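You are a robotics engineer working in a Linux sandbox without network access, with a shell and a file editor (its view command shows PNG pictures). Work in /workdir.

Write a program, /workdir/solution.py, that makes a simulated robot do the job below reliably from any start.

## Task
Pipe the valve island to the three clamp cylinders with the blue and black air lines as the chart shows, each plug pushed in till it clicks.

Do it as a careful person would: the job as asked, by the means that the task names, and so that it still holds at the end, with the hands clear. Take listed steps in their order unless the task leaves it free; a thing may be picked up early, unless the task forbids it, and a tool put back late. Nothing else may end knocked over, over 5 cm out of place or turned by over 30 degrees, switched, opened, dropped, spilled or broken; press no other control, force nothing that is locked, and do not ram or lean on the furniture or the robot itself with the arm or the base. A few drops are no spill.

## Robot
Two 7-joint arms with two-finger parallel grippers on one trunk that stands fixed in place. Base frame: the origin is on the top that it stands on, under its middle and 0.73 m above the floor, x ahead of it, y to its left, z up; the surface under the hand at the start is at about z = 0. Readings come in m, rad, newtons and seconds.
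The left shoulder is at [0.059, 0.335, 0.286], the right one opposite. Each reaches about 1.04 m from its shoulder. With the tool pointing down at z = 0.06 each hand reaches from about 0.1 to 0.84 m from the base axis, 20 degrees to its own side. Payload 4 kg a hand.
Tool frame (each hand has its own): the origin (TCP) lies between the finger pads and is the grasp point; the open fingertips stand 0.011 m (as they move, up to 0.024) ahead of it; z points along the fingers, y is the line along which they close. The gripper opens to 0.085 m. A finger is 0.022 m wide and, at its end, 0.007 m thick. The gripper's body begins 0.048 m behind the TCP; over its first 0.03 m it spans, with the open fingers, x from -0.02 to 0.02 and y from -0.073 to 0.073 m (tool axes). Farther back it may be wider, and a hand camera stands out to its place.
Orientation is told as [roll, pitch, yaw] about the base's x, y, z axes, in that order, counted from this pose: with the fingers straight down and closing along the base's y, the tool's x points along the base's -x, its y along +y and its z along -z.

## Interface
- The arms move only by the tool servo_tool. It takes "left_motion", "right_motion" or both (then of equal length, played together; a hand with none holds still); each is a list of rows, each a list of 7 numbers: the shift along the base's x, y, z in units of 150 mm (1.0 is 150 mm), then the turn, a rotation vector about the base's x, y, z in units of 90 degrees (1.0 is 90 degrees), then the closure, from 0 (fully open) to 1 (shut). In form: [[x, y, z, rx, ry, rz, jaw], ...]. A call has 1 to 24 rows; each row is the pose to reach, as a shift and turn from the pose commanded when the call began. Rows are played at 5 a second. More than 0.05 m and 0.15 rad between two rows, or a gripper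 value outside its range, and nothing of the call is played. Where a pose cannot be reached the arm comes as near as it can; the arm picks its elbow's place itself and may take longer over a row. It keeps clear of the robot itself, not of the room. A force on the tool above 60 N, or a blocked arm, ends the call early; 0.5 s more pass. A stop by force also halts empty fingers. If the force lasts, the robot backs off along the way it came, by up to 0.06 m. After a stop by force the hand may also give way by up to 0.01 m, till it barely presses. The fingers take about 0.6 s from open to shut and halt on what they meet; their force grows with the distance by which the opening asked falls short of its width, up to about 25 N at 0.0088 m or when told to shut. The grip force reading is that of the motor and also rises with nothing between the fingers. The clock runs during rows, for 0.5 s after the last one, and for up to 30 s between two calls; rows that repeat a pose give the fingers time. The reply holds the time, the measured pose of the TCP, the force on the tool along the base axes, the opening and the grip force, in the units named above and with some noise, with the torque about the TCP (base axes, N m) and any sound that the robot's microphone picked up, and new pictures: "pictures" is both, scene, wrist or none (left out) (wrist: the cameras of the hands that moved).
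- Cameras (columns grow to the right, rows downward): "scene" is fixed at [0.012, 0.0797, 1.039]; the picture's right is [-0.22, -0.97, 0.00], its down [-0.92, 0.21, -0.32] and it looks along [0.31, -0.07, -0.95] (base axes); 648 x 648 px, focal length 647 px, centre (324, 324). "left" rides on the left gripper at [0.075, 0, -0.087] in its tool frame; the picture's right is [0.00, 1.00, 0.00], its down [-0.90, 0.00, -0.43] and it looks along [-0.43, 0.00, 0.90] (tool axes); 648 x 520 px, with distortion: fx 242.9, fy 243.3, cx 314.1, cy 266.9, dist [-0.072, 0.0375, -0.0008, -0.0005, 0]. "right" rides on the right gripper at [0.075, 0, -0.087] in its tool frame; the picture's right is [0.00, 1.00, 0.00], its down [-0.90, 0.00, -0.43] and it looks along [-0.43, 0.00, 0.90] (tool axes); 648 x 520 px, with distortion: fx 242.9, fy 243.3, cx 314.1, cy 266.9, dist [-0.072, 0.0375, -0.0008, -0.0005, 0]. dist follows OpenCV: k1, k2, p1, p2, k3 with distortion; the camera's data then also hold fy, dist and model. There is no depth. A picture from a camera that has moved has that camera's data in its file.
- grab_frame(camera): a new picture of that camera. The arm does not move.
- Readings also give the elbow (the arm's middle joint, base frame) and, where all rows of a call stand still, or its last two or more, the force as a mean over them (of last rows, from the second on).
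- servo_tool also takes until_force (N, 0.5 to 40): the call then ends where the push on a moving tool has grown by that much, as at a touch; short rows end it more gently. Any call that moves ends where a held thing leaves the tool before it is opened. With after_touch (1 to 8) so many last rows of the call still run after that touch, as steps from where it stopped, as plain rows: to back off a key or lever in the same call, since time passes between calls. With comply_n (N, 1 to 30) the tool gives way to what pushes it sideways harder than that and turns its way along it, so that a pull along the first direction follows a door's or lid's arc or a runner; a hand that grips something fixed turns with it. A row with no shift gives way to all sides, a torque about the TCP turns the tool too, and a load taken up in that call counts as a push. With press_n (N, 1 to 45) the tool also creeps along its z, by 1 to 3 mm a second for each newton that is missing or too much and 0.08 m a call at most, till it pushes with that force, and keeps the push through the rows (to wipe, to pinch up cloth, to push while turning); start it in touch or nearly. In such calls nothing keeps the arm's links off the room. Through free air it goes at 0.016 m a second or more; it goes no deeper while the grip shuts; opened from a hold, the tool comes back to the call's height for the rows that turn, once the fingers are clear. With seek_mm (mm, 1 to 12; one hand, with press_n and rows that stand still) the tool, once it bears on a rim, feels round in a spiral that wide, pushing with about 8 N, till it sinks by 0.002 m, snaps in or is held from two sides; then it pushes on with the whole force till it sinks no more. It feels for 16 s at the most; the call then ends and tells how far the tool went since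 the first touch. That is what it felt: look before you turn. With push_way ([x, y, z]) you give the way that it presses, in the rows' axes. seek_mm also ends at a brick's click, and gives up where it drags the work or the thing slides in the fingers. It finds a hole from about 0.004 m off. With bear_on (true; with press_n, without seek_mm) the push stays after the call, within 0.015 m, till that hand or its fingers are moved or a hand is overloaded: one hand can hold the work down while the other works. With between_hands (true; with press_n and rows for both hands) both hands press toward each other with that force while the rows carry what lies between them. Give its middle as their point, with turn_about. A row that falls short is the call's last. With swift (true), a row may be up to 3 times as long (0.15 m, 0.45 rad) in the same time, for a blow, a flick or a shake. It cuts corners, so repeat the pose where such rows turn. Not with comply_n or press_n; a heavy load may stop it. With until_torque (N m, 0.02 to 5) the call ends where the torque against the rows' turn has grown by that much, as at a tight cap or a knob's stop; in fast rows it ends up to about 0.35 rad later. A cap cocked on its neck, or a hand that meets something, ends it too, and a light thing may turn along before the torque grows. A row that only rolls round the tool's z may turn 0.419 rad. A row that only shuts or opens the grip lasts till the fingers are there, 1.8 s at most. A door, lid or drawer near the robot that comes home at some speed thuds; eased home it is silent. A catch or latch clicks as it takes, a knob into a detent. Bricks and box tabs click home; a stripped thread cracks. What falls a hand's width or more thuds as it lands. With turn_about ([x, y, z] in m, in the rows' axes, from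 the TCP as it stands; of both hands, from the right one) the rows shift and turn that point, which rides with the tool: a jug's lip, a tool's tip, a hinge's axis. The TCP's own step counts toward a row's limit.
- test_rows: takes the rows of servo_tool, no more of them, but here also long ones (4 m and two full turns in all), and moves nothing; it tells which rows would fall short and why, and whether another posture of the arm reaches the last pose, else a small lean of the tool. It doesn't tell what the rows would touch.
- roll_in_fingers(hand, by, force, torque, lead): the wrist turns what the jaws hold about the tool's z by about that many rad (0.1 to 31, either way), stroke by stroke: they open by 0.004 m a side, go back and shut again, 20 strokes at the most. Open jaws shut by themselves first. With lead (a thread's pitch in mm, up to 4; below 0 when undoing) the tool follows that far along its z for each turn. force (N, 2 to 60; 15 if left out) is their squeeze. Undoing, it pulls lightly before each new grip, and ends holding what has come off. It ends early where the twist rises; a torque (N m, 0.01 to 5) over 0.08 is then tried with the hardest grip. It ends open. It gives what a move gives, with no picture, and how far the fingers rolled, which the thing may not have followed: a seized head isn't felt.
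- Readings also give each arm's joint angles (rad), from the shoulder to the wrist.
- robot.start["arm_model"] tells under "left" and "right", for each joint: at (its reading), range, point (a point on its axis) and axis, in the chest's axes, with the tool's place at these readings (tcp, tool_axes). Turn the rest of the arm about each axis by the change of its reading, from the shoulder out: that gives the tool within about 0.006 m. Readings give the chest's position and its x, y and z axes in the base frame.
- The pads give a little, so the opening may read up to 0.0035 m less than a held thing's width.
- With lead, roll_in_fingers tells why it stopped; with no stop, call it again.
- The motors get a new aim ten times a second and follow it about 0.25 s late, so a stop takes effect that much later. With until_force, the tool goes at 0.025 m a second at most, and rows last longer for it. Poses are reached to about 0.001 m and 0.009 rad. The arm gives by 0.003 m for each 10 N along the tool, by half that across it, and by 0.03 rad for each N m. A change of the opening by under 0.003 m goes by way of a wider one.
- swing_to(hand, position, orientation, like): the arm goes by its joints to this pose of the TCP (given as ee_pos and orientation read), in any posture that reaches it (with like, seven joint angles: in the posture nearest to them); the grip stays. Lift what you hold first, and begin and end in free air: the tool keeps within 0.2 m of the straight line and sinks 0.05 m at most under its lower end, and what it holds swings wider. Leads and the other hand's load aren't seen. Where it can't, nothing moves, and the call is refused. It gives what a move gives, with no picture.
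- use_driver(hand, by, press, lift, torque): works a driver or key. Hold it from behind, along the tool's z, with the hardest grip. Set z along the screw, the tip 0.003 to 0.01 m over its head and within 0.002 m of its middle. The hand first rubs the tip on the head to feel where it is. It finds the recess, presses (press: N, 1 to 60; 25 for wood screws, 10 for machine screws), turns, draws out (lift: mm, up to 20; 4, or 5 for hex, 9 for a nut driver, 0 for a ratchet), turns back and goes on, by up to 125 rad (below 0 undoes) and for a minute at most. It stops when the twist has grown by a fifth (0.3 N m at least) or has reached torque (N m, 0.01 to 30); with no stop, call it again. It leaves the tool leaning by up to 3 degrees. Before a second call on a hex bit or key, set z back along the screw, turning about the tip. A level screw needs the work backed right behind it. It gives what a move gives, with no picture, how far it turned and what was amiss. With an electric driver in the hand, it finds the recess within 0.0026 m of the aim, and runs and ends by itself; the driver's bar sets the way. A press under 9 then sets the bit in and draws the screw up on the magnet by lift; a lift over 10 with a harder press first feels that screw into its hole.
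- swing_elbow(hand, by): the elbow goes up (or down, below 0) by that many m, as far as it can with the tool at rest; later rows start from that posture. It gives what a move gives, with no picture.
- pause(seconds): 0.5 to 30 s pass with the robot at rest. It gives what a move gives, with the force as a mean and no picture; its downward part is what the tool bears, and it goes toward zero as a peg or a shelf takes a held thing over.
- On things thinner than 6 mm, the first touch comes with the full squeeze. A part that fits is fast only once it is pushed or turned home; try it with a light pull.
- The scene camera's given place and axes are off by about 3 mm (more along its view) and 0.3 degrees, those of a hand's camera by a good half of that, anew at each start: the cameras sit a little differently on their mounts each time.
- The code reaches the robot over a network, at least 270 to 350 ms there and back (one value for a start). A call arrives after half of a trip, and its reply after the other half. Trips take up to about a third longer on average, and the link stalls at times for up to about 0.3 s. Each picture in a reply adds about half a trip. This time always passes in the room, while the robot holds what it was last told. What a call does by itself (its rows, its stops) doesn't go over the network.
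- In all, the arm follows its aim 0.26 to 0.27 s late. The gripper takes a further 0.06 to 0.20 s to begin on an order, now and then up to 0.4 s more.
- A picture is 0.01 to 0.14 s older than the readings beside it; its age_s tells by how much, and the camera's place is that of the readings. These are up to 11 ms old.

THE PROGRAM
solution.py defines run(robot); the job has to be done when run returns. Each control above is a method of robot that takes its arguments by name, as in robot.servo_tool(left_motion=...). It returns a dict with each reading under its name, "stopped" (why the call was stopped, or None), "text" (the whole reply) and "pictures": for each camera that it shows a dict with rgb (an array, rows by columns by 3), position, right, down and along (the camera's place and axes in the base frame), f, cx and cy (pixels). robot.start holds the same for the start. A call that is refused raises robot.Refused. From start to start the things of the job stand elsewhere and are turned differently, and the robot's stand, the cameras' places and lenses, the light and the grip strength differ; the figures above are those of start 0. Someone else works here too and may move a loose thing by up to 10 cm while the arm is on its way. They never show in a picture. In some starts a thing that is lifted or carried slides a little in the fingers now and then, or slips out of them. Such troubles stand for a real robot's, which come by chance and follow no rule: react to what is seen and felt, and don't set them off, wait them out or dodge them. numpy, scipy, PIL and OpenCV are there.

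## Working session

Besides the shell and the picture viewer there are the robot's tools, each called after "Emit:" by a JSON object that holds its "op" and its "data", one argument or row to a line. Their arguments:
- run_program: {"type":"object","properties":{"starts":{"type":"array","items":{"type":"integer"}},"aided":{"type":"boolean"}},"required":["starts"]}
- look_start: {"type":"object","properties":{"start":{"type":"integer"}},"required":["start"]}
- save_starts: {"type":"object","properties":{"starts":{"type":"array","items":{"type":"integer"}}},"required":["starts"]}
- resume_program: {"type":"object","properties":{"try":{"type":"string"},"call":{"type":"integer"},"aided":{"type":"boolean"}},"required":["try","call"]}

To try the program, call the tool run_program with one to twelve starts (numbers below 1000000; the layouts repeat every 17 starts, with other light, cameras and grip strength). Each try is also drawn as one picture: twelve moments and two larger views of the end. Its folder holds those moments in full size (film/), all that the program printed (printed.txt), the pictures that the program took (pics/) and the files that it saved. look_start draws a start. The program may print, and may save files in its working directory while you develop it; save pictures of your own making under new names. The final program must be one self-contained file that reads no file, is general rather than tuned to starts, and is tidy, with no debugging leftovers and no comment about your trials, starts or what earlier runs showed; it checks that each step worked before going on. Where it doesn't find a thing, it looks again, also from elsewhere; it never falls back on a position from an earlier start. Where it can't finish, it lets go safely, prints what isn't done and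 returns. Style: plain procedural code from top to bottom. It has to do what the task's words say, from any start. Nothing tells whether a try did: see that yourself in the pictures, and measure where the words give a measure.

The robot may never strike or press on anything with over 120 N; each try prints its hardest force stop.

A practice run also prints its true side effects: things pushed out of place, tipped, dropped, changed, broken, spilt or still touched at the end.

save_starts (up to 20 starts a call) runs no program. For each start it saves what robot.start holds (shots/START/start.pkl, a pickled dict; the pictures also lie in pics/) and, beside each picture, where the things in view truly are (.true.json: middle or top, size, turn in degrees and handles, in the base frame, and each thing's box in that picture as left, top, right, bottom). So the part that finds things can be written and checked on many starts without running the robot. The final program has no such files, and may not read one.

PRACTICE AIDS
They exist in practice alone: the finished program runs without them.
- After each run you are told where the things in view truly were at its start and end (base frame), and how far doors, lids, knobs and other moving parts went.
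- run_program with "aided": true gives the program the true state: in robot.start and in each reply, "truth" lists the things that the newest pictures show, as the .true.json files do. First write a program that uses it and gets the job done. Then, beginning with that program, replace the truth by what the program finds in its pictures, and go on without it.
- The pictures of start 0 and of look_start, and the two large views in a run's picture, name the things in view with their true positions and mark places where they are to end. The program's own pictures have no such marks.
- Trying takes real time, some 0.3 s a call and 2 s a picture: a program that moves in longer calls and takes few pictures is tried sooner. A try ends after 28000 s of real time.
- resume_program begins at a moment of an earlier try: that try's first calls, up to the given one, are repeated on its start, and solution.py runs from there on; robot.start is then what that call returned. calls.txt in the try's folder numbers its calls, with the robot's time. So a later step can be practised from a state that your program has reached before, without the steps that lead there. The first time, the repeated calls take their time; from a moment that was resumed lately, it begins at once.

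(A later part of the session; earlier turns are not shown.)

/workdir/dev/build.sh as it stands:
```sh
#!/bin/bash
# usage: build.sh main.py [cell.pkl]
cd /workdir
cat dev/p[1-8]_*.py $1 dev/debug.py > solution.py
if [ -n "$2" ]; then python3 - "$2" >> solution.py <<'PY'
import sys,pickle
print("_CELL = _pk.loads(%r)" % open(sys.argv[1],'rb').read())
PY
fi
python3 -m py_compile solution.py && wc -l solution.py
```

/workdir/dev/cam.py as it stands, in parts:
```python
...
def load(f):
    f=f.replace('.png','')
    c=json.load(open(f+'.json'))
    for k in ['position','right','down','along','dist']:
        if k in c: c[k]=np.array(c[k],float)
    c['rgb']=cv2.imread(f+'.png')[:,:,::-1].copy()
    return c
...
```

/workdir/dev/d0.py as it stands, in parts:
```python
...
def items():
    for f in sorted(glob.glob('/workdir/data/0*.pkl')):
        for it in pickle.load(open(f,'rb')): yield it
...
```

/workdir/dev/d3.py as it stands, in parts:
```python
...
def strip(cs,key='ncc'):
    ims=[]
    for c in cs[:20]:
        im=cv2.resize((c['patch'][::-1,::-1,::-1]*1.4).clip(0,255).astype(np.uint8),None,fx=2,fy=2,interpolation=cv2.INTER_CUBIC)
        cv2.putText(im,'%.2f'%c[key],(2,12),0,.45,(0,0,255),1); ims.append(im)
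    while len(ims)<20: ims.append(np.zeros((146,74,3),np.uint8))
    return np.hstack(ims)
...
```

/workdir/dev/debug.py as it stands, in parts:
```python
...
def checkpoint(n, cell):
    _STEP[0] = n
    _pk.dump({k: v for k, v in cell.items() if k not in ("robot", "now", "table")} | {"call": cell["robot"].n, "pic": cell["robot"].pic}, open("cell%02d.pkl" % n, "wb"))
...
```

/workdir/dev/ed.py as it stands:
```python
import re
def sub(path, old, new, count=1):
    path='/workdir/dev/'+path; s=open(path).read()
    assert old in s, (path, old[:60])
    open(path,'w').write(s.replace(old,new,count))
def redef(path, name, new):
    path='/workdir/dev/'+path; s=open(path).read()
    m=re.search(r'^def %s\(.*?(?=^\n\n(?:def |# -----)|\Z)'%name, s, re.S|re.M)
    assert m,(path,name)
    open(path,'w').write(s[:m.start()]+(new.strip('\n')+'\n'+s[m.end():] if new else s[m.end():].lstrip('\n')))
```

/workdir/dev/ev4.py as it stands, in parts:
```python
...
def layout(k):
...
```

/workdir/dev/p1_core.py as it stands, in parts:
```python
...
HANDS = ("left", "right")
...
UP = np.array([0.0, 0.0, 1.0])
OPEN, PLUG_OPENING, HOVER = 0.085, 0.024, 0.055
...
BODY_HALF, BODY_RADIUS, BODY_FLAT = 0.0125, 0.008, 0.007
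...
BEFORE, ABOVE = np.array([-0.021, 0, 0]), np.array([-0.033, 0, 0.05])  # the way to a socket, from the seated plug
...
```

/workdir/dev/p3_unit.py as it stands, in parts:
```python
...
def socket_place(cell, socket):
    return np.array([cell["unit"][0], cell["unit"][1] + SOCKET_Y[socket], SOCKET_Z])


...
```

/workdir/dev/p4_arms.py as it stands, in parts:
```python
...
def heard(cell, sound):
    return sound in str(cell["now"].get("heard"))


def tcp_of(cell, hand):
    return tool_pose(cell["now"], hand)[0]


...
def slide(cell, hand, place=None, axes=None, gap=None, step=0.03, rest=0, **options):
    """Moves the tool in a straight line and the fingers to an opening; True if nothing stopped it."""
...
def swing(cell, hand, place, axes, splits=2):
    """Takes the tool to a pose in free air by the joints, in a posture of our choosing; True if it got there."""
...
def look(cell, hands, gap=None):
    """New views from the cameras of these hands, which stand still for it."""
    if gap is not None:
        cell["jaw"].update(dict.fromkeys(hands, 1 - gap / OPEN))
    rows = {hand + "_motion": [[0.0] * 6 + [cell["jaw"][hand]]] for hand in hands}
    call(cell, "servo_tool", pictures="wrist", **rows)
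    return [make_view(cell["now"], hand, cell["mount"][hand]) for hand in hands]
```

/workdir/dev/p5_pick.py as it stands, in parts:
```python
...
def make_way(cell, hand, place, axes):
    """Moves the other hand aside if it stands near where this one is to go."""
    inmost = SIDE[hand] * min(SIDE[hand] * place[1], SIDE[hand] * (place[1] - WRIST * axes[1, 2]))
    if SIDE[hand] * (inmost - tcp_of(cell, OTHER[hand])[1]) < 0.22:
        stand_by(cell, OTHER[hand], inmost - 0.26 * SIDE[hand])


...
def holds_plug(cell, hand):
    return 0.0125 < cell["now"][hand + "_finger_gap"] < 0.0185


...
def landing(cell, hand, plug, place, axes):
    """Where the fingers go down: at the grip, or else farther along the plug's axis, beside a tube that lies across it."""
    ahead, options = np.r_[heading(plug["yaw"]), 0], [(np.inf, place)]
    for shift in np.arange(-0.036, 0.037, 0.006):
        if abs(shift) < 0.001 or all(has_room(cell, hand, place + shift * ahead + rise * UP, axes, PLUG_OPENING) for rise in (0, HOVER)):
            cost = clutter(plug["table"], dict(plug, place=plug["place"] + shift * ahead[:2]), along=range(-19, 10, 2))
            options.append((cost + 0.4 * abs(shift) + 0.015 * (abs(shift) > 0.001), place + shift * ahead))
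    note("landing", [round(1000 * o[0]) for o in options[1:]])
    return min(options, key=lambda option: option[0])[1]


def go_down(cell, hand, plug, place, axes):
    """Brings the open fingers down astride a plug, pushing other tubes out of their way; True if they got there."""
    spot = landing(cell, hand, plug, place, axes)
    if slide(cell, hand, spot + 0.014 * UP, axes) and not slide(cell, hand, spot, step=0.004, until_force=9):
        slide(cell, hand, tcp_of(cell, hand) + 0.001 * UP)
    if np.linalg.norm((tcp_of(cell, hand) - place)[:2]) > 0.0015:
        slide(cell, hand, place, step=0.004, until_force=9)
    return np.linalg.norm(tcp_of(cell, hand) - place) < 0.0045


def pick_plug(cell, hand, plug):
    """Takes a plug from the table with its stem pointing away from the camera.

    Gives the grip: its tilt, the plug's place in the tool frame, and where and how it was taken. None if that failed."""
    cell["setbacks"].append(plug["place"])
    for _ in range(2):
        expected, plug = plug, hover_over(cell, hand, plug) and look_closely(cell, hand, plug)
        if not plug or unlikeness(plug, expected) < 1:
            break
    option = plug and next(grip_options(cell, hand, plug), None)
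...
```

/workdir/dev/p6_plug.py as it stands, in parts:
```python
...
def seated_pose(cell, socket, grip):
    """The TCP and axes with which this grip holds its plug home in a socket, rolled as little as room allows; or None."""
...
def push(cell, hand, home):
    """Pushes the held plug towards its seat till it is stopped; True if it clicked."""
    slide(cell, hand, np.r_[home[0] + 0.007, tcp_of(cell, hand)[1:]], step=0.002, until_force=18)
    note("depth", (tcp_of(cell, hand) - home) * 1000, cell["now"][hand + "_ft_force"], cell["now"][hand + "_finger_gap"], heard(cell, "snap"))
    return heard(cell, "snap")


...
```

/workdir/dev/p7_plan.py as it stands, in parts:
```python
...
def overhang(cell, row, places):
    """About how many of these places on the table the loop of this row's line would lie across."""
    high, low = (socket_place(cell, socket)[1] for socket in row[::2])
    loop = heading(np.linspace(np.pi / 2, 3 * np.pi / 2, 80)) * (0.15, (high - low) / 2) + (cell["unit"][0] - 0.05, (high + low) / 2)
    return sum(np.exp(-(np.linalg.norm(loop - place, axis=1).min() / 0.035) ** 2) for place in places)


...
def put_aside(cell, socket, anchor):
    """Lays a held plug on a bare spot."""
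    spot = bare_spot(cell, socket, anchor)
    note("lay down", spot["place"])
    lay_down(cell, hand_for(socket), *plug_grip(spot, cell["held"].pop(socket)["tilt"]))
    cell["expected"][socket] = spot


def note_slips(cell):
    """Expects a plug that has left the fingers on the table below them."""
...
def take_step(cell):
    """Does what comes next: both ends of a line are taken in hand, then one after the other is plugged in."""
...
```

View /workdir/v/a.png

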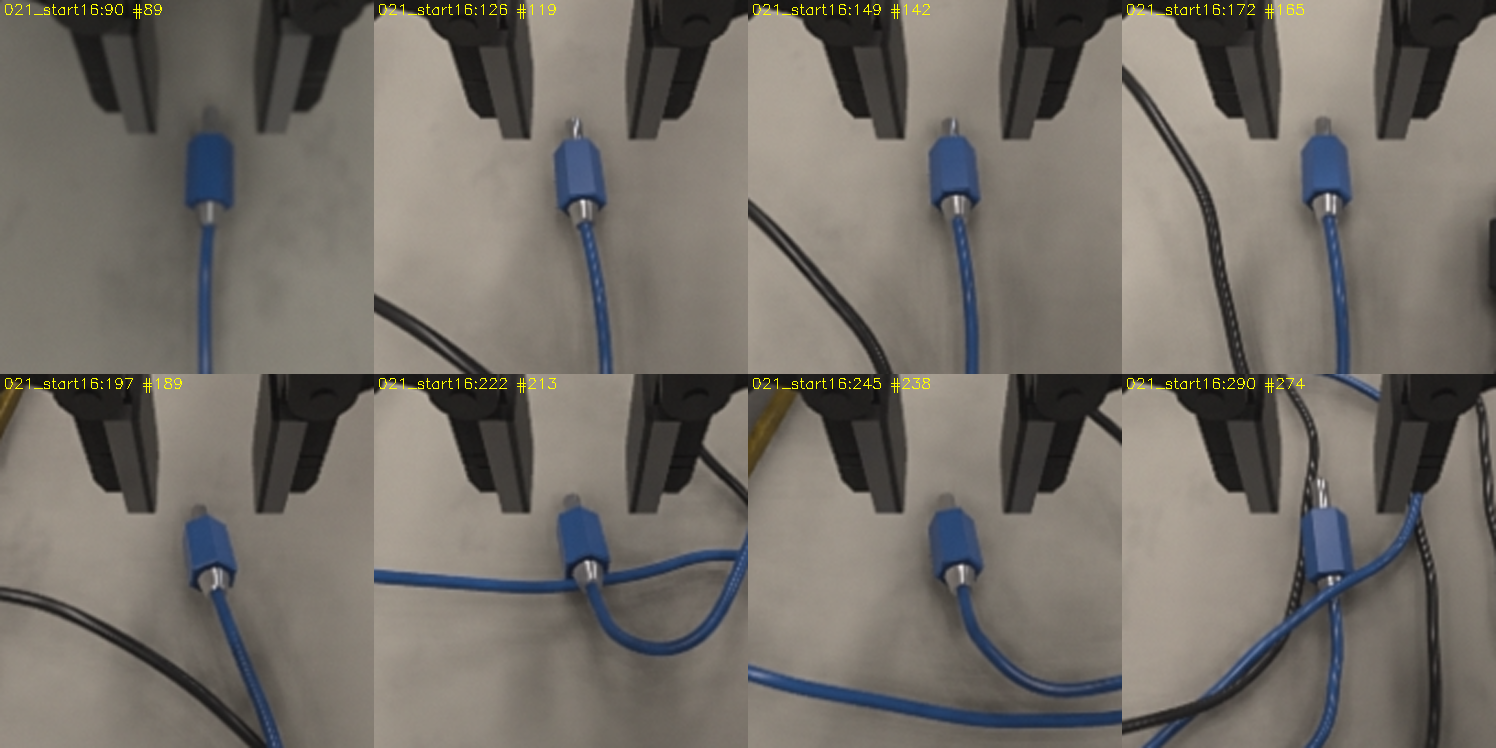

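```bash
cd /workdir; cat > dev/story.py <<'EOF'
import sys,re
# one line per step
for d in sys.argv[1:]:
    rng=None
    if ':' in d: d,r=d.split(':'); rng=[int(v) for v in r.split('-')]
    print(d); out=[]; call=0; first=1
    for l in open(f'/workdir/runs/{d}/log.txt'):
        l=l.replace('np.float64','')
        nums=lambda s:[float(v) for v in re.findall(r'-?\d+\.?\d*(?:e-?\d+)?',s)]
        if l.startswith('  #'):
            call=int(l.split()[0][1:])
            if 'STOP' in l and 'FORCE' not in l: out.append('STOP#%d'%call)
            if 'pop' in l: out.append('POP#%d'%call)
        elif l.startswith('first end'):
            m=re.search(r"\('(.*?)', '(.*?)'\)",l); out.append('B(%s)'%(m.group(1) if m else '-'))
        elif l.startswith('second end'): out.append('M(%s)'%re.search(r'second end (.*?) (True|False)',l).group(0)[11:-3].replace(' T','').replace(' Fa','?'))
        elif l.startswith('hover'): v=nums(l); out.append('h%.2f,%.2f,%d'%tuple(v[:3])+('t%d/%d'%tuple(v[3:5]) if v[3] or v[4] else ''))
        elif l.startswith('close look []'): out.append('notseen')
        elif l.startswith('landing'):
            v=nums(l); 
            if v and min(v)>12: out.append('L%d'%min(v))
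        elif l.startswith('grip'): v=nums(l); out.append('g%.0f/%.0f/%.1f'%(v[2],v[4],v[-1]*1000))
        elif l.startswith('pick failed'): v=nums(l); out.append('PICKFAIL z%.0f gap%.0f'%(v[2],v[3]*1000))
        elif l.startswith('seat '): out.append('S('+l[5:].strip().replace(' tilt 0 roll 0','')+')')
        elif l.startswith('depth'): v=nums(l); out.append('ok' if 'True' in l else 'MISS%.0f,%.1f,%.1f'%tuple(v[:3]))
        elif l.startswith('seek'): v=nums(l); out.append('seek%.0f,%.0f,%.0f'%tuple(v[:3])+l.split()[-1][0])
        elif l.startswith('=== step'):
            n=int(l.split()[2]); s=' '.join(out)
            if not rng or rng[0]<=n<=rng[1]: print('%d#%d %s'%(n,first,s),end='\n' if re.search('MISS|FAIL|tow|slip|STOP|POP|notseen',s) else ' | ')
            out=[]; first=call
        elif l.startswith('   REFUSED'): out.append('refused')
        elif l.split() and l.split()[0] in ('tow','stuck','slipped','taut','lay','wipe'): out.append(' '.join(l.split()[:1 if l[0:3] in('tow','lay','stu') else 4]))
    print()
EOF
python3 dev/story.py 021_start0 021_start1 021_start14
```

```text
021_start0
0#1 B(A OUT) h0.43,-0.33,-77t-5/0 g-5/18/15.6 | 1#13 M(A OUT 3) h0.37,0.17,116 L32 g-6/18/15.8 | 2#21 S(3) ok | 3#29 S(A OUT) ok | 4#37 B(1) h0.32,0.33,99 g-6/19/16.4 | 5#46 M(1 A IN) h0.44,-0.18,-89t0/15 g-5/23/14.9 | 6#53 S(1) ok | 7#61 S(A IN) ok | 8#67 B(2) h0.39,0.32,84 g-5/19/16.1 | 9#76 M(2 B OUT) h0.33,-0.19,-85 L13 g-6/18/16.3 | 10#83 S(2) ok | 11#93 S(B OUT) ok | 12#99 B(B IN) h0.37,-0.24,-77 g-6/18/16.2 | 13#108 M(B IN 6?) h0.23,0.27,105t20/0 g-5/22/16.3 taut 0.5058 True | 14#117 S(6 tilt 15 roll 0) MISS-13,1.1,-1.3 lay
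15#132 M(B IN 6) h0.37,0.12,61 g-5/21/14.1 | 16#140 S(6) MISS-6,-0.4,-1.5 STOP#146 seek7,0,-5F MISS7,0.2,-4.5 lay
17#155 M(B IN 6) h0.17,0.09,71 g-5/19/16.5 | 18#164 S(6) ok | 19#174 S(B IN) ok | 20#181 B(4) h0.29,0.22,87 g-5/18/16.1 | 21#190 M(4 C IN) h0.27,-0.31,-96t20/0 g-4/24/16.6 | 22#198 S(4) ok | 23#206 S(C IN tilt 20 roll 0) MISS-3,-0.9,-2.7 lay
24#220 M(4 C IN) h0.38,-0.35,-73 g-4/18/16.0 | 25#229 S(C IN) ok | 26#236 B(5) h0.23,0.17,83t5/0 g-4/20/16.1 | 27#244 M(5 C OUT) h0.16,-0.36,-95t40/-15 refused refused refused refused refused refused | 28#247 M(5 C OUT) h0.16,-0.36,-96t40/-15 refused refused refused refused refused refused | 29#251 M(5 C OUT) stuck tow
30#257 M(5 C OUT) h0.17,-0.23,-99t20/0 g-4/23/15.8 | 31#266 S(5 tilt 5 roll 0) ok | 32#277 S(C OUT tilt 20 roll 0) MISS-2,0.1,-1.5 lay
33#289 M(5 C OUT) h0.36,-0.34,-72 g-4/19/16.6 | 34#298 S(C OUT) MISS-3,-0.1,-1.7 lay
35#311 M(5 C OUT) h0.34,-0.31,-67 g-6/18/15.7 | 36#319 S(C OUT) ok | 
021_start1
0#1 B(A OUT) h0.42,-0.29,-84t0/5 g-4/20/16.0 | 1#12 M(A OUT 3) h0.44,0.24,88t0/-15 g-5/23/14.7 | 2#19 S(3) ok | 3#28 S(A OUT) MISS-12,-0.7,0.2 lay
4#41 M(3 A OUT) h0.16,-0.10,-78 g-5/20/13.9 | 5#50 S(A OUT) ok | 6#57 B(A IN) h0.37,-0.35,-90 g-5/20/16.0 | 7#65 M(A IN 1) h0.37,0.17,75 L24 g-6/19/16.1 | 8#73 S(1) ok | 9#85 S(A IN) ok | 10#94 B(2) h0.29,0.30,88t0/5 g-4/19/15.9 | 11#103 M(2 B OUT?) stuck tow
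12#108 M(2 B OUT?) h0.35,-0.05,-38 g-6/24/14.4 PICKFAIL z72 gap0
13#118 M(2 B OUT?) h0.35,-0.01,-13 L18 g-5/19/16.2 taut 0.4921 True | 14#128 S(2) MISS-4,0.2,-5.3 lay
15#143 M(B OUT 2) h0.11,0.13,104t5/15 g-5/24/14.0 | 16#152 S(2 tilt 5 roll 0) MISS-1,0.1,-0.4 lay
17#168 M(B OUT 2) h0.15,0.10,81 g-5/19/16.0 | 18#176 S(2) MISS-1,-0.2,-1.8 lay
19#190 M(B OUT 2) h0.38,0.26,34 L26 g-5/18/16.0 | 20#199 S(2) MISS-1,-0.0,-0.0 lay
21#215 M(B OUT 2) h0.36,0.24,31 L28 g-5/20/16.1 | 22#224 S(2) ok | 23#233 S(B OUT) ok | 24#242 B(6) h0.33,0.35,94 g-5/19/16.0 | 25#252 M(6 B IN) h0.33,-0.18,-89 g-5/19/15.8 | 26#260 S(6) MISS-10,0.0,-0.2 lay
27#276 M(B IN 6) h0.16,0.10,70 g-5/19/16.0 | 28#284 S(6) MISS-3,-0.2,-1.8 lay
29#297 M(B IN 6) h0.25,0.16,73 g-5/18/15.8 | 30#306 S(6) MISS-2,0.1,0.4 lay
31#320 M(B IN 6) h0.19,0.01,57 g-6/17/16.2 | 32#328 S(6) MISS-12,-1.3,-0.3 STOP#337 seek3,-0,-4T
33#339 S(B IN) MISS-2,-0.5,-1.0 lay
34#355 M(6 B IN) h0.36,-0.30,-54 g-5/18/16.0 | 35#365 S(B IN) MISS-1,-0.0,-2.8 lay
36#378 M(6 B IN) h0.35,-0.27,-40 g-5/17/16.0 | 37#386 S(B IN) ok | 38#393 B(4) h0.20,0.19,104t10/0 g-5/23/15.7 | 39#402 M(4 C IN) h0.30,-0.32,-77t0/-5 g-4/20/15.9 | 40#409 S(4 tilt 10 roll 0) ok | 41#420 S(C IN) MISS-2,-0.1,-0.6 lay
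42#433 M(4 C IN) h0.36,-0.34,-75 g-5/19/15.9 | 43#443 S(C IN) ok | 44#450 B(C OUT) h0.24,-0.24,-132t10/0 L15 g-5/25/15.3 PICKFAIL z74 gap0
45#460 B(5) h0.23,0.24,108t15/0 g-4/22/15.9 | 46#469 M(5 C OUT) h0.25,-0.24,-131t10/0 g-4/23/15.0 | 47#476 S(5 tilt 15 roll 0) ok | 48#486 S(C OUT tilt 10 roll 0) ok | 
021_start14
0#1 B(A IN) h0.46,-0.43,-93 g-6/18/15.9 | 1#14 M(A IN 1) stuck tow
2#19 M(A IN 1) h0.40,0.00,42 L35 PICKFAIL z2 gap5
3#28 M(A IN 1) h0.38,-0.02,22 L29 g-6/17/16.0 taut 0.4896 True | 4#40 S(1) MISS-10,0.0,-5.2 lay
5#57 M(A IN 1) h0.29,0.24,73 g-4/19/14.2 | 6#66 S(1 tilt 5 roll 0) ok | 7#74 S(A IN) ok | 8#81 B(A OUT) h0.43,-0.33,-77t10/5 g-6/22/14.8 | 9#91 M(A OUT 3?) h0.38,0.18,80 g-6/19/15.7 taut 0.55 False | 10#104 M(A OUT 3?) h0.41,0.20,88 g-5/18/16.2 taut 0.4986 True | 11#115 S(3) ok | 12#125 S(A OUT) ok | 13#133 B(5) h0.38,0.19,94 g-6/18/16.3 | 14#142 M(5 C OUT) h0.35,-0.31,-62 L25 g-3/20/16.2 | 15#150 S(5) ok | 16#161 S(C OUT) ok | 17#170 B(B IN) h0.42,-0.50,-85 g-4/18/16.0 | 18#179 M(B IN 6) h0.31,-0.06,36 L32 g-4/19/15.8 PICKFAIL z70 gap3
19#188 M(B IN 6) h0.31,-0.07,28 L28 g-5/20/13.6 PICKFAIL z67 gap6
20#200 M(B IN 6) h0.28,-0.08,8 L53 g-5/22/13.9 | 21#210 S(6) MISS-2,-0.1,-0.2 lay POP#225 POP#226
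22#228 M(B IN 6) h0.21,0.10,62 L84 PICKFAIL z2 gap6
23#238 M(B IN 6) h0.21,0.07,63 L29 PICKFAIL z3 gap6
24#248 M(B IN 6) h0.19,0.05,78 L24 g-4/19/14.0 | 25#257 S(6) MISS-13,-0.5,1.1 STOP#266 seek-7,-0,6F MISS-7,-0.6,5.6 lay POP#274
26#276 M(B IN 6) h0.18,-0.13,97 g-6/21/14.1 | 27#286 S(6) MISS0,-0.5,1.9 lay
28#302 M(B IN 6) h0.14,-0.11,74 g-5/18/15.9 | 29#311 S(6) ok | 30#321 S(B IN) MISS-3,-0.0,-0.8 lay
31#335 MISS1,0.0,0.3 MISS1,0.2,0.3 MISS1,-0.1,0.4 M(6 B IN) h0.35,-0.39,-74 g-4/18/15.9
32#392 S(B IN) ok | 33#399 B(C IN) h0.39,-0.07,-41 L26 g-4/17/15.8 | 34#409 M(C IN 4?) h0.34,-0.22,118 notseen
35#415 M(C IN 4?) h0.44,-0.04,118t-30/0 notseen
36#419 M(C IN 4?) h0.44,-0.04,118t-30/0 notseen
37#423 M(C IN 4?) stuck | 38#425 M(C IN 4?) stuck | 39#427 M(C IN 4?) stuck | 40#429 M(C IN 4?) h0.25,0.03,176 notseen
41#433 M(C IN 4?) stuck | 42#435 M(C IN 4?) h0.25,0.03,-6 L25 PICKFAIL z-0 gap0
43#445 M(C IN 4?) h0.23,-0.10,-134 notseen
44#449 M(C IN 4?) stuck | 45#451 M(C IN 4?) stuck | 46#453 M(C IN 4?) stuck | 47#455 M(C IN 4?) stuck | 
```

```bash
cd /workdir; python3 dev/rings.py 021_start1 021_start0 >/dev/null; grep -h -B1 "^depth.*False" runs/021_start[01]/log.txt | grep "^  #" | sed 's/{.until_force.: 18}//; s/(.*) servo//; s/STOP row/row/; s/(.*//' | cut -c1-140
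```

```text
  #124 291s    l p[0.4389, 0.0212, 0.061] o[0, -14, -1] F[-1.3, 1.1, -0.8] g0.0138 e0.19 row 11 
  #145 341s    l p[0.4516, 0.0194, 0.061] o[0, 0, 0] F[-1.5, 1.5, -0.5] g0.0139 e0.19 row 15 
  #147 351s    l p[0.4648, 0.02, 0.058] o[0, 6, 0] F[0.1, -0.5, -0.2] g0.0139 e0.20  
  #212 508s    r p[0.447, -0.2802, 0.0607] o[0, -19, 0] F[-15.0, 1.1, 3.0] g0.0159 e-0.32  
  #281 692s    r p[0.4492, -0.2421, 0.0611] o[0, -19, 0] F[-13.9, -1.6, 2.1] g0.0158 e-0.35  
  #303 749s    r p[0.455, -0.2424, 0.0596] o[0, 1, 0] F[-16.7, -2.4, 5.1] g0.0159 e-0.33  
  #33 73s    r p[0.4462, -0.0673, 0.0621] o[0, 1, 1] F[-0.3, -0.4, 0.2] g0.0140 e-0.19 row 13 
  #135 326s    l p[0.454, 0.168, 0.0555] o[0, 1, 0] F[-16.7, -0.8, -1.1] g0.0140 e0.30  
  #159 386s    l p[0.4541, 0.168, 0.0647] o[0, -4, -1] F[-12.4, 0.4, 2.2] g0.0140 e0.26  
  #182 448s    l p[0.4556, 0.168, 0.0593] o[0, 1, 0] F[-10.5, 0.7, 1.0] g0.0138 e0.25  
  #207 500s    l p[0.4554, 0.1678, 0.0603] o[1, 1, 0] F[-12.9, 1.6, 3.1] g0.0160 e0.26  
  #268 630s    l p[0.4468, 0.0196, 0.0604] o[0, 0, 0] F[-1.1, 2.2, 2.1] g0.0160 e0.18 row 12 
  #289 683s    l p[0.4538, 0.0199, 0.0593] o[0, 1, 0] F[-15.5, 4.4, 4.7] g0.0160 e0.19  
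  #312 736s    l p[0.4551, 0.02, 0.0607] o[0, 1, -1] F[-14.9, 1.6, 2.2] g0.0158 e0.18  
  #336 792s    l p[0.4439, 0.0188, 0.0591] o[0, 1, 0] F[-0.6, -0.9, -1.0] g0.0141 e0.20 row 12 
  #347 820s    r p[0.4553, -0.1918, 0.0596] o[0, 1, 0] F[-10.9, 1.4, -1.4] g0.0139 e-0.30  
  #370 871s    r p[0.4559, -0.1914, 0.0569] o[0, 1, 0] F[-9.2, 0.4, 0.7] g0.0140 e-0.29  
  #425 991s    r p[0.4553, -0.2798, 0.0617] o[0, 1, 0] F[-10.9, 1.8, 1.5] g0.0159 e-0.38  
```

View /workdir/v/a.png

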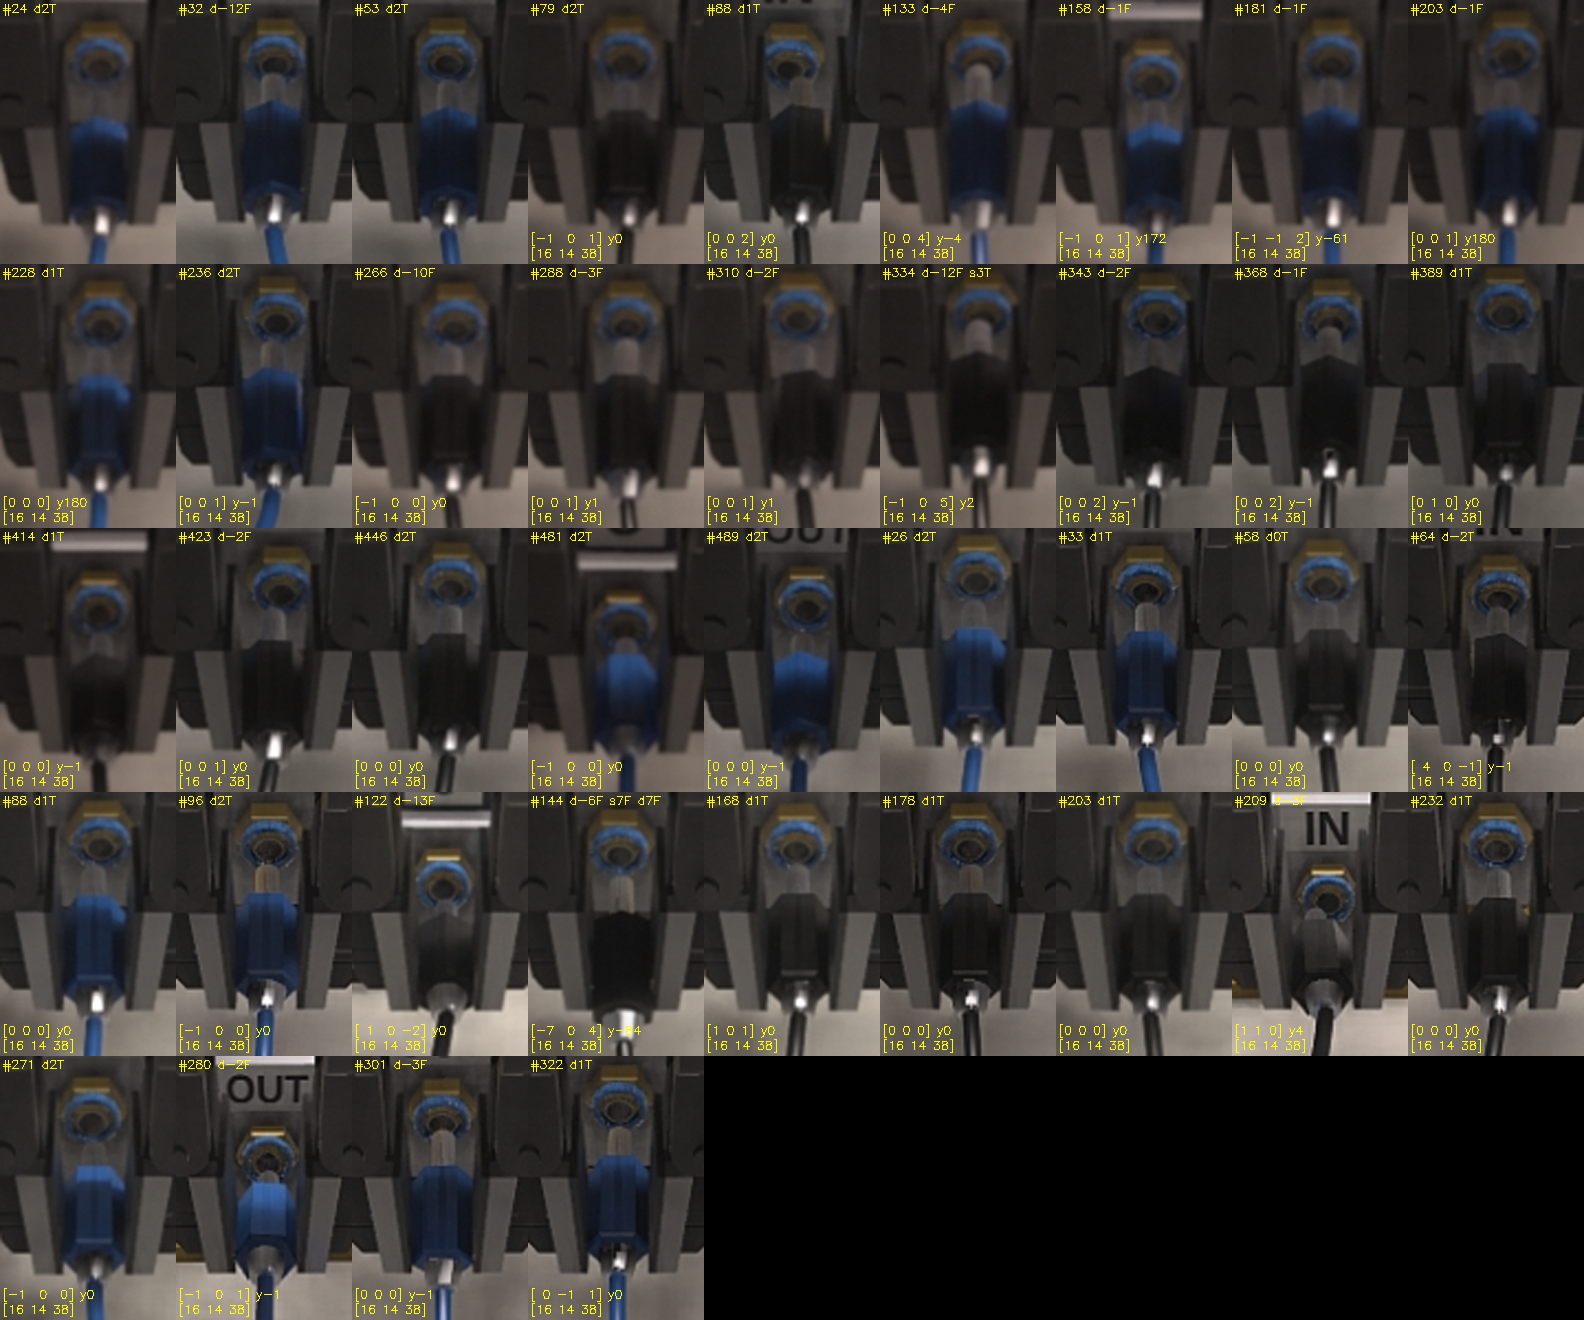

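```bash
cd /workdir; python3 dev/topv.py 0.62 3 021_start14:0 021_start14:1 021_start14:2 021_start14:8 021_start14:13 021_start14:17 021_start14:18 021_start14:20 021_start14:22 021_start14:26 021_start14:31 021_start14:33; grep "^tow" runs/021_start*/log.txt | cut -c1-170
```

```text
runs/021_start0/log.txt:tow [0.1561, -0.3563] to [0.1711, -0.2574] -99 cost 1.1193 hand [0.2276, 0.1166, 0.1487] [0.2473, 0.247, 0.1828]
runs/021_start1/log.txt:tow [0.4551, -0.1946] to [0.387, -0.1214] -47 cost 1.2843 hand [0.2133, 0.065, 0.3687] [0.1607, 0.1214, 0.4433]
runs/021_start14/log.txt:tow [0.4653, 0.0818] to [0.4176, 0.0306] 47 cost 1.3624 hand [0.2011, -0.2018, 0.3312] [0.1513, -0.2553, 0.389]
runs/021_start16/log.txt:tow [0.4634, 0.2082] to [0.4157, 0.157] 47 cost 1.0235 hand [0.1531, -0.1249, 0.2169] [0.0879, -0.1949, 0.2573]
runs/021_start16/log.txt:tow [0.3618, -0.2376] to [0.3618, -0.0376] -90 cost 1.4373 hand [0.3618, 0.2299, 0.1845] [0.3618, 0.4432, 0.2573]
```

View /workdir/v/a.png

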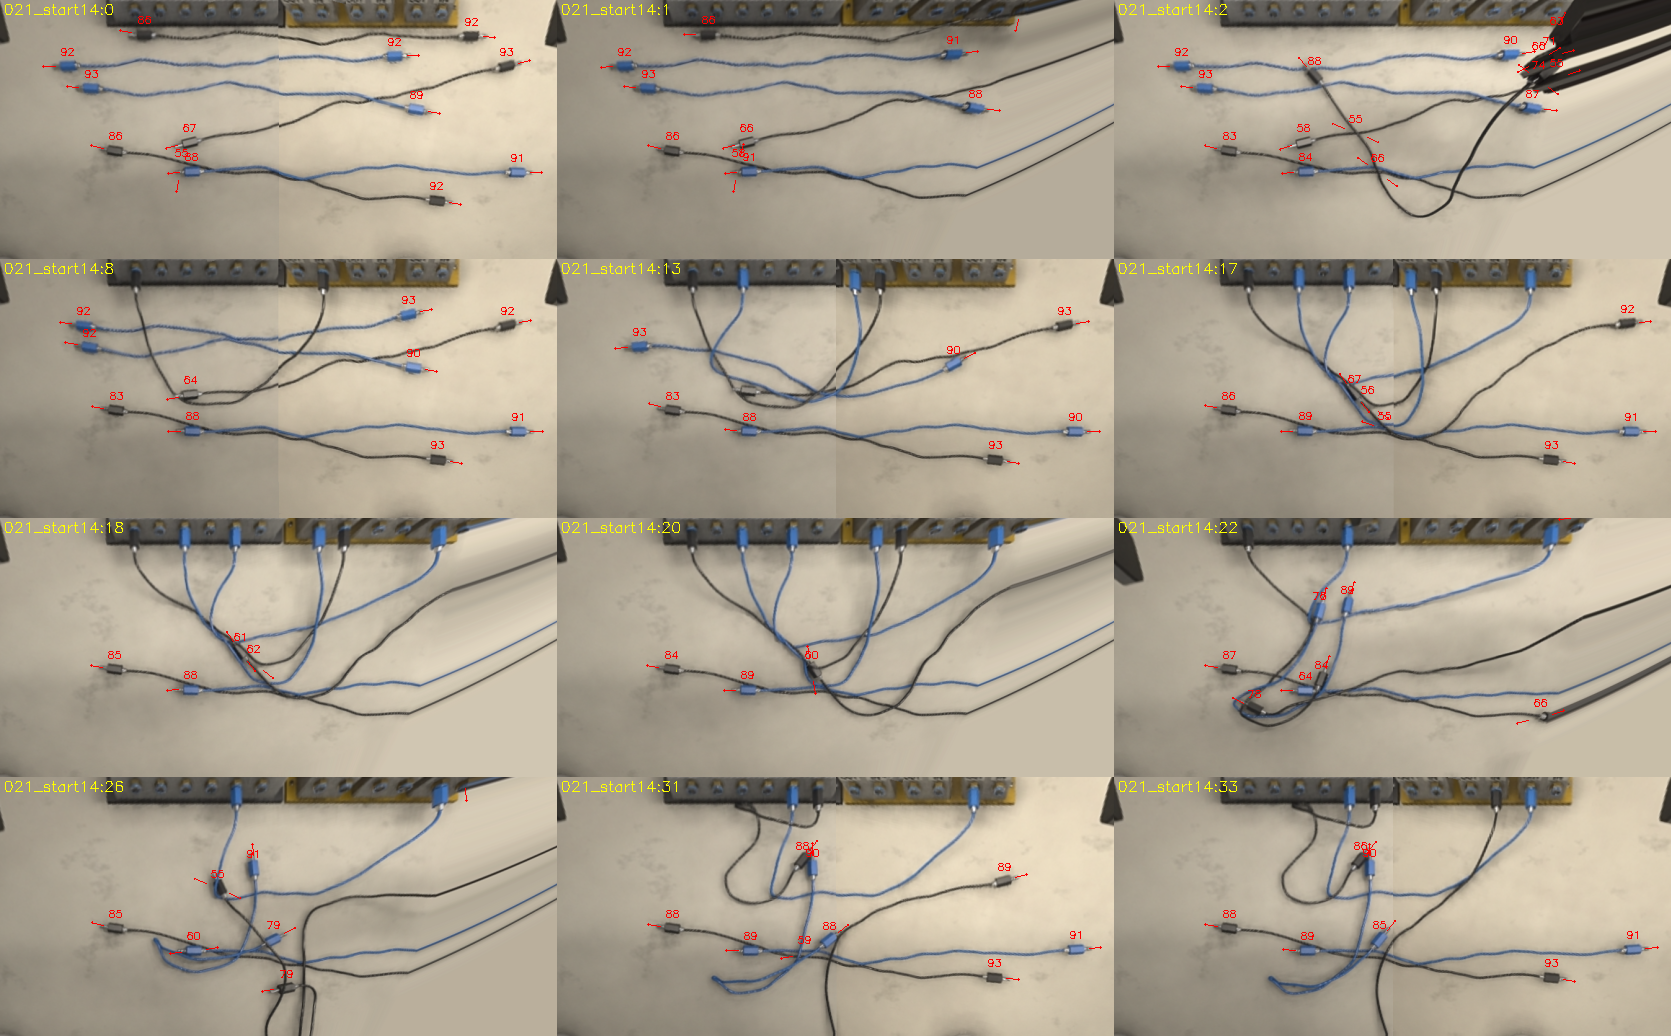

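```bash
cd /workdir; cat > dev/ev11.py <<'EOF'
exec(open('/workdir/dev/ev4.py').read().split("if __name__")[0])
note=lambda *a:None
CH=[('1','black','A IN'),('2','blue','B OUT'),('3','blue','A OUT'),('4','black','C IN'),('5','blue','C OUT'),('6','black','B IN')]
def lines_of(k):
    st=pickle.load(open(f'/workdir/shots/{k}/start.pkl','rb')); out={}
    for f in glob.glob(f'/workdir/shots/{k}/pics/*.true.json'):
        cur=None
        for t in json.load(open(f))['things']:
            if 'line' in t['name']: cur=out.setdefault(tuple(t['centre'][:2]),[t['name'].split()[0],set()])
            elif 'plug' in t['name'] and cur: cur[1].add(tuple(t['centre'][:2]))
    res=[]
    for c,(col,ps) in out.items():
        ps=[np.array(p) for p in ps if np.linalg.norm(np.array(p)-c)<0.3 and abs(np.linalg.norm(np.array(p)-c)-0.26)<0.04]
        if len(ps)==1: ps.append(2*np.array(c)-ps[0])
        if not ps: ps=[np.array(c)+(0,.265),np.array(c)-(0,.265)]
        res.append((col,np.array(c),ps[:2]))
    return res
tot={}
for k in range(17):
    cell,_=layout(k); L=lines_of(k)
    if len(L)!=6: print(k,'lines',len(L)); continue
    cov=np.array([[overhang(cell,r,l[2]) for l in L] for r in CH])
    def greedy(w,wo):
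        rows,left,total,order=list(range(6)),list(range(6)),[],[]; done=[]
        while left:
            c,i,r=min((-4*(L[i][1][0]+max(p[0] for p in L[i][2]))+wo*sum(cov[r][j] for j in left if j!=i)-w*min(1.5,sum(cov[q][i] for q in rows if q!=r)),i,r) for i in left for r in rows if CH[r][1]==L[i][0])
            total.append(sum(cov[q][i] for q in done)); done.append(r); left.remove(i); rows.remove(r); order.append(i)
        rank=np.argsort(np.argsort([-l[1][0] for l in L]))
        return sum(total),''.join(str(rank[i]) for i in order)
    best=min(sum(cov[rs[a]][o[b]] for b in range(6) for a in range(b)) for o in itertools.permutations(range(6)) for bl in itertools.permutations([0,3,5]) for bu in itertools.permutations([1,2,4]) for rs in [[(bl if L[i][0]=='black' else bu)[sum(L[j][0]==L[i][0] for j in o[:n])] for n,i in enumerate(o)]])
    res={p:greedy(*p) for p in ((0,0.3),(0,1),(0.5,1),(1,1),(1,2))}
    for p,v in res.items(): tot[p]=tot.get(p,0)+v[0]
    print(k,'best %.2f'%best,' '.join('%.2f:%s'%v for v in res.values()))
print(tot)
EOF
python3 dev/ev11.py
```

```text
0 best 0.03 0.03:012345 0.03:012345 0.03:012345 0.03:012345 0.03:012345
1 best 0.05 0.65:012354 0.15:021354 0.22:032154 0.22:032154 0.22:032154
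2 best 0.32 0.87:012345 0.48:013245 0.94:012345 1.51:012345 0.94:012435
3 best 0.00 0.04:012345 0.04:012345 0.01:102345 0.01:103245 0.01:103245
4 best 0.11 0.42:012345 0.25:013245 0.42:021345 0.15:023145 0.15:023145
5 best 0.10 0.18:012345 0.18:012345 0.20:012345 0.20:012345 0.17:102345
6 best 0.09 0.22:012345 0.22:012345 0.22:012345 0.22:012345 0.22:012345
7 best 0.52 0.77:012345 0.88:102345 0.88:102345 0.65:103245 0.65:103245
8 best 0.02 0.12:012345 0.12:012345 0.12:012345 0.12:012345 0.02:012354
9 best 0.17 0.22:012345 0.22:012345 0.22:012345 0.22:012345 0.22:012345
10 best 0.06 1.97:102345 0.09:210345 0.09:201345 0.09:201345 0.09:201345
11 best 0.05 0.07:012435 0.07:012435 0.11:012435 0.05:102435 0.05:102435
12 best 0.35 1.41:012345 0.65:102345 0.35:104235 0.35:104235 0.35:104235
13 best 0.06 0.24:021345 0.22:012345 0.22:013245 0.24:031245 0.24:031245
14 best 0.32 1.21:013254 0.33:102345 0.33:102345 0.49:132045 0.49:132045
15 best 0.01 0.01:012345 0.01:012345 0.06:012345 0.06:012345 0.06:012345
16 best 0.08 0.38:012345 0.38:102345 0.16:201345 0.62:201345 0.16:201345
{(0, 0.3): np.float64(8.795428829784543), (0, 1): np.float64(4.323836123403192), (0.5, 1): np.float64(4.58198380385474), (1, 1): np.float64(5.22951748348421), (1, 2): np.float64(4.056800115747286)}
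```

```bash
cd /workdir; python3 - <<'EOF'
exec(open('/workdir/dev/ed.py').read())
sub('p6_plug.py','home[0] + 0.007','home[0] + 0.017')
redef('p5_pick.py','go_down','''
def go_down(cell, hand, plug, place, axes):
    """Brings the open fingers down astride a plug, pushing other tubes out of their way; True if they got there.

    Where nothing is in the way they end with a light grip, which wipes the plug flat if its tube holds its tail up."""
    spot = landing(cell, hand, plug, place, axes)
    slide(cell, hand, spot + 0.014 * UP, axes)
    if np.array_equal(spot, place) and slide(cell, hand, place + 0.0055 * UP, step=0.004, until_force=9):
        slide(cell, hand, gap=0.012)
        width = cell["now"][hand + "_finger_gap"]
        slide(cell, hand, gap=np.clip(width - 0.001, 0.0125, 0.0145))
        slide(cell, hand, place, step=0.002, until_force=15)
        note("wipe", round(width * 1000, 1), round(cell["now"][hand + "_finger_gap"] * 1000, 1), cell["now"][hand + "_ft_force"][2])
    elif not slide(cell, hand, spot, step=0.004, until_force=9):
        slide(cell, hand, tcp_of(cell, hand) + 0.001 * UP)
    if np.linalg.norm((tcp_of(cell, hand) - spot)[:2]) < 0.003 < np.linalg.norm(spot - place):
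        slide(cell, hand, place, step=0.004, until_force=9)
    return np.linalg.norm(tcp_of(cell, hand) - place) < 0.0045
''')
sub('p5_pick.py','for shift in np.arange(-0.036, 0.037, 0.006):','for shift in 0.006 * np.arange(-6, 7):')
sub('p5_pick.py','if abs(shift) < 0.001 or all(','if not shift or all(')
sub('p5_pick.py','0.015 * (abs(shift) > 0.001)','0.015 * bool(shift)')
EOF
cat > dev/probe2.py <<'EOF'


def run(robot):
    cell = {"robot": robot, "now": robot.start, "arms": robot.start.get("arm_model"), "jaw": dict.fromkeys(HANDS, 0.0)}
    cell.update(_CELL)
    socket, anchor, hand = "B OUT", "2", "right"
    trials = [(0, 0, 0)] + [(m, dy, dz) for dy, dz in ((0, 4), (0, -4), (2, 0), (0, 2.5), (0, -2.5), (-1.5, 3)) for m in (1, 2)]
    n = 0
    for method, dy, dz in trials:
        for _ in range(3):
            if socket not in cell["held"]:
                checkpoint(n, cell); take_step(cell); note("=== step", n); n += 1
        checkpoint(n, cell)
        grip = cell["held"][socket]
        home, axes = seated_pose(cell, socket, grip)
        make_way(cell, hand, home, axes)
        if np.linalg.norm(tcp_of(cell, hand) - home - ABOVE) > 0.01: swing(cell, hand, home + ABOVE, axes)
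        off = np.array([0, dy, dz]) / 1000
        slide(cell, hand, home + BEFORE + off - (0.008, 0, 0), axes, step=0.02)
        look(cell, [hand]); note("ring")
        errs = [(tcp_of(cell, hand) - home - off)[1:]]
        for back in (0.021, 0.0165):
            slide(cell, hand, home + off - (back, 0, 0), axes); errs.append((tcp_of(cell, hand) - home - off)[1:])
        out = []
        def rec(name):
            out.append("%s %s F%s %s" % (name, np.round((tcp_of(cell, hand) - home) * 1000, 1).tolist(), np.round(cell["now"][hand + "_ft_force"]).astype(int).tolist(), "SNAP" * heard(cell, "snap")))
            return heard(cell, "snap")
        slide(cell, hand, home + off + (0.017, 0, 0), step=0.002, until_force=8 if method == 2 else 18); clicked = rec("push")
        if not clicked and tcp_of(cell, hand)[0] < home[0] - 0.006:
            slide(cell, hand, press_n=18, seek_mm=6, push_way=[1, 0, 0]); clicked = rec("seek")
        if not clicked:
            slide(cell, hand, np.r_[home[0] + 0.017, tcp_of(cell, hand)[1:]], step=0.002, until_force=18); clicked = rec("push")
        print(method, dy, dz, "g%.1f" % (cell["now"][hand + "_finger_gap"] * 1000), np.round(np.ravel(errs) * 1000, 1).tolist(), "; ".join(out))
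        if clicked:
            slide(cell, hand, gap=PLUG_OPENING)
            grip = dict(grip, hold=np.array([-0.005, 0, 0.0185]), tilt=0.0)
            home, axes = seated_pose(cell, socket, grip)
            slide(cell, hand, home, axes); slide(cell, hand, home, axes); slide(cell, hand, gap=0)
            grip["hold"] = (socket_place(cell, socket) - (BODY_HALF, 0, 0) - tcp_of(cell, hand)) @ axes * (1, 0, 1)
            cell["held"][socket] = grip
        slide(cell, hand, home + BEFORE, step=0.005); slide(cell, hand, home + ABOVE)
        cell["popped"] = False
        if not clicked and holds_plug(cell, hand): put_aside(cell, socket, anchor)
        note_slips(cell)
        note("=== step", n); n += 1
EOF
dev/build.sh dev/probe2.py runs/021_start16/cell12.pkl; python3 -c "
import pickle;print(pickle.load(open('/workdir/runs/021_start16/cell12.pkl','rb'))['call'])"
```

```text
1227 solution.py
101
```

Emit:
{"op": "resume_program", "data": {
  "try": "021_start16",
  "call": 114
}}

```text
start 16: the program crashed; ended at 591 s after 138 calls; force stops 0; side effects: al blue line a is still touched; picture: runs/022_start16/film.png
truly, at the start (base frame, m): blue air line middle [0.181, -0.036, 0.003]; blue air plug middle [0.198, 0.232, 0.007], turned -8.0 degrees; blue air plug middle [0.18, -0.305, 0.007], turned 178.0 degrees; black air line middle [0.21, 0.075, 0.003]; black air plug middle [0.162, 0.339, 0.007], turned 5.0 degrees; black air plug middle [0.264, -0.188, 0.007], turned -168.0 degrees; black air line middle [0.269, -0.083, 0.003]; black air plug middle [0.307, 0.184, 0.007], turned -8.0 degrees; black air plug middle [0.233, -0.351, 0.007], turned 173.0 degrees; blue air line middle [0.385, -0.044, 0.005]; blue air plug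 middle [0.464, 0.213, 0.007], turned -21.0 degrees; blue air plug middle [0.339, -0.308, 0.007], turned 171.0 degrees; black air line middle [0.432, 0.036, 0.003]; black air plug middle [0.41, 0.305, 0.007], turned -1.0 degrees; black air plug middle [0.451, -0.234, 0.007], turned -175.0 degrees; blue air line middle [0.381, 0.035, 0.003]
truly, at the end (base frame, m): blue air line middle [0.181, -0.036, 0.003]; blue air plug middle [0.198, 0.232, 0.007], turned -8.0 degrees; blue air plug middle [0.18, -0.305, 0.007], turned 178.0 degrees; black air line middle [0.208, 0.074, 0.003]; black air plug middle [0.162, 0.339, 0.007], turned 5.0 degrees; black air plug middle [0.264, -0.188, 0.007], turned -168.0 degrees; black air line middle [0.257, -0.082, 0.003]; black air plug middle [0.301, 0.179, 0.007], turned -25.0 degrees; black air plug middle [0.233, -0.35, 0.007], turned 173.0 degrees; blue air line middle [0.346, 0.0, 0.016]; blue air plug middle [0.47, 0.131, 0.042], turned -90.0 degrees; blue air plug middle [0.47, -0.067, 0.042], turned -90.0 degrees; black air line middle [0.348, -0.052, 0.022]; black air plug middle [0.47, 0.02, 0.042], turned -90.0 degrees; black air plug middle [0.47, -0.191, 0.042], turned -90.0 degrees; blue air line middle [0.31, 0.168, 0.059]
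0 0 0 g0.1 [0.8, 0.2, -0.2, -1.4, -0.6, 0.7] push [5.9, -0.4, -0.1] F[-1, 0, 1] ; push [6.1, 0.0, 0.6] F[-2, 0, 0] 
1 0 4 g16.0 [0.5, -0.7, 0.1, 0.8, 0.1, -0.8] push [-3.1, -0.2, 2.4] F[-1, 1, -3] ; push [-3.0, -0.3, 2.4] F[-1, -1, -4] 
2 0 4 g16.1 [-0.5, 0.2, -0.3, 0.1, 0.4, -0.8] push [-10.7, 0.4, 3.6] F[-2, 0, 0] ; seek [0.2, 0.3, 2.3] F[-2, 1, 0] ; push [0.6, 0.2, 1.9] F[-1, -1, -1] 
1 0 -4 g15.9 [-0.4, 0.6, -0.1, -0.3, -0.2, 0.1] push [-8.3, -0.2, -4.5] F[-2, 0, 0] ; seek [1.5, 0.0, 2.7] F[-2, 0, 0] ; push [1.9, -0.1, 2.7] F[-1, -1, 0] 
2 0 -4 g14.1 [-0.4, 1.5, -0.3, -0.1, 0.6, -0.5] push [-7.8, 0.6, -5.6] F[-1, 0, -1] ; seek [2.1, 1.7, -10.3] F[-2, 0, -2] ; push [2.4, 1.5, -10.3] F[-3, -1, 0] 
Traceback (most recent call last):
  File "solution.py", line 1226, in run
    _run(_Robot(robot))
    ~~~~^^^^^^^^^^^^^^^
  File "solution.py", line 1136, in run
    grip = cell["held"][socket]
           ~~~~~~~~~~~~^^^^^^^^
KeyError: 'B OUT'
```

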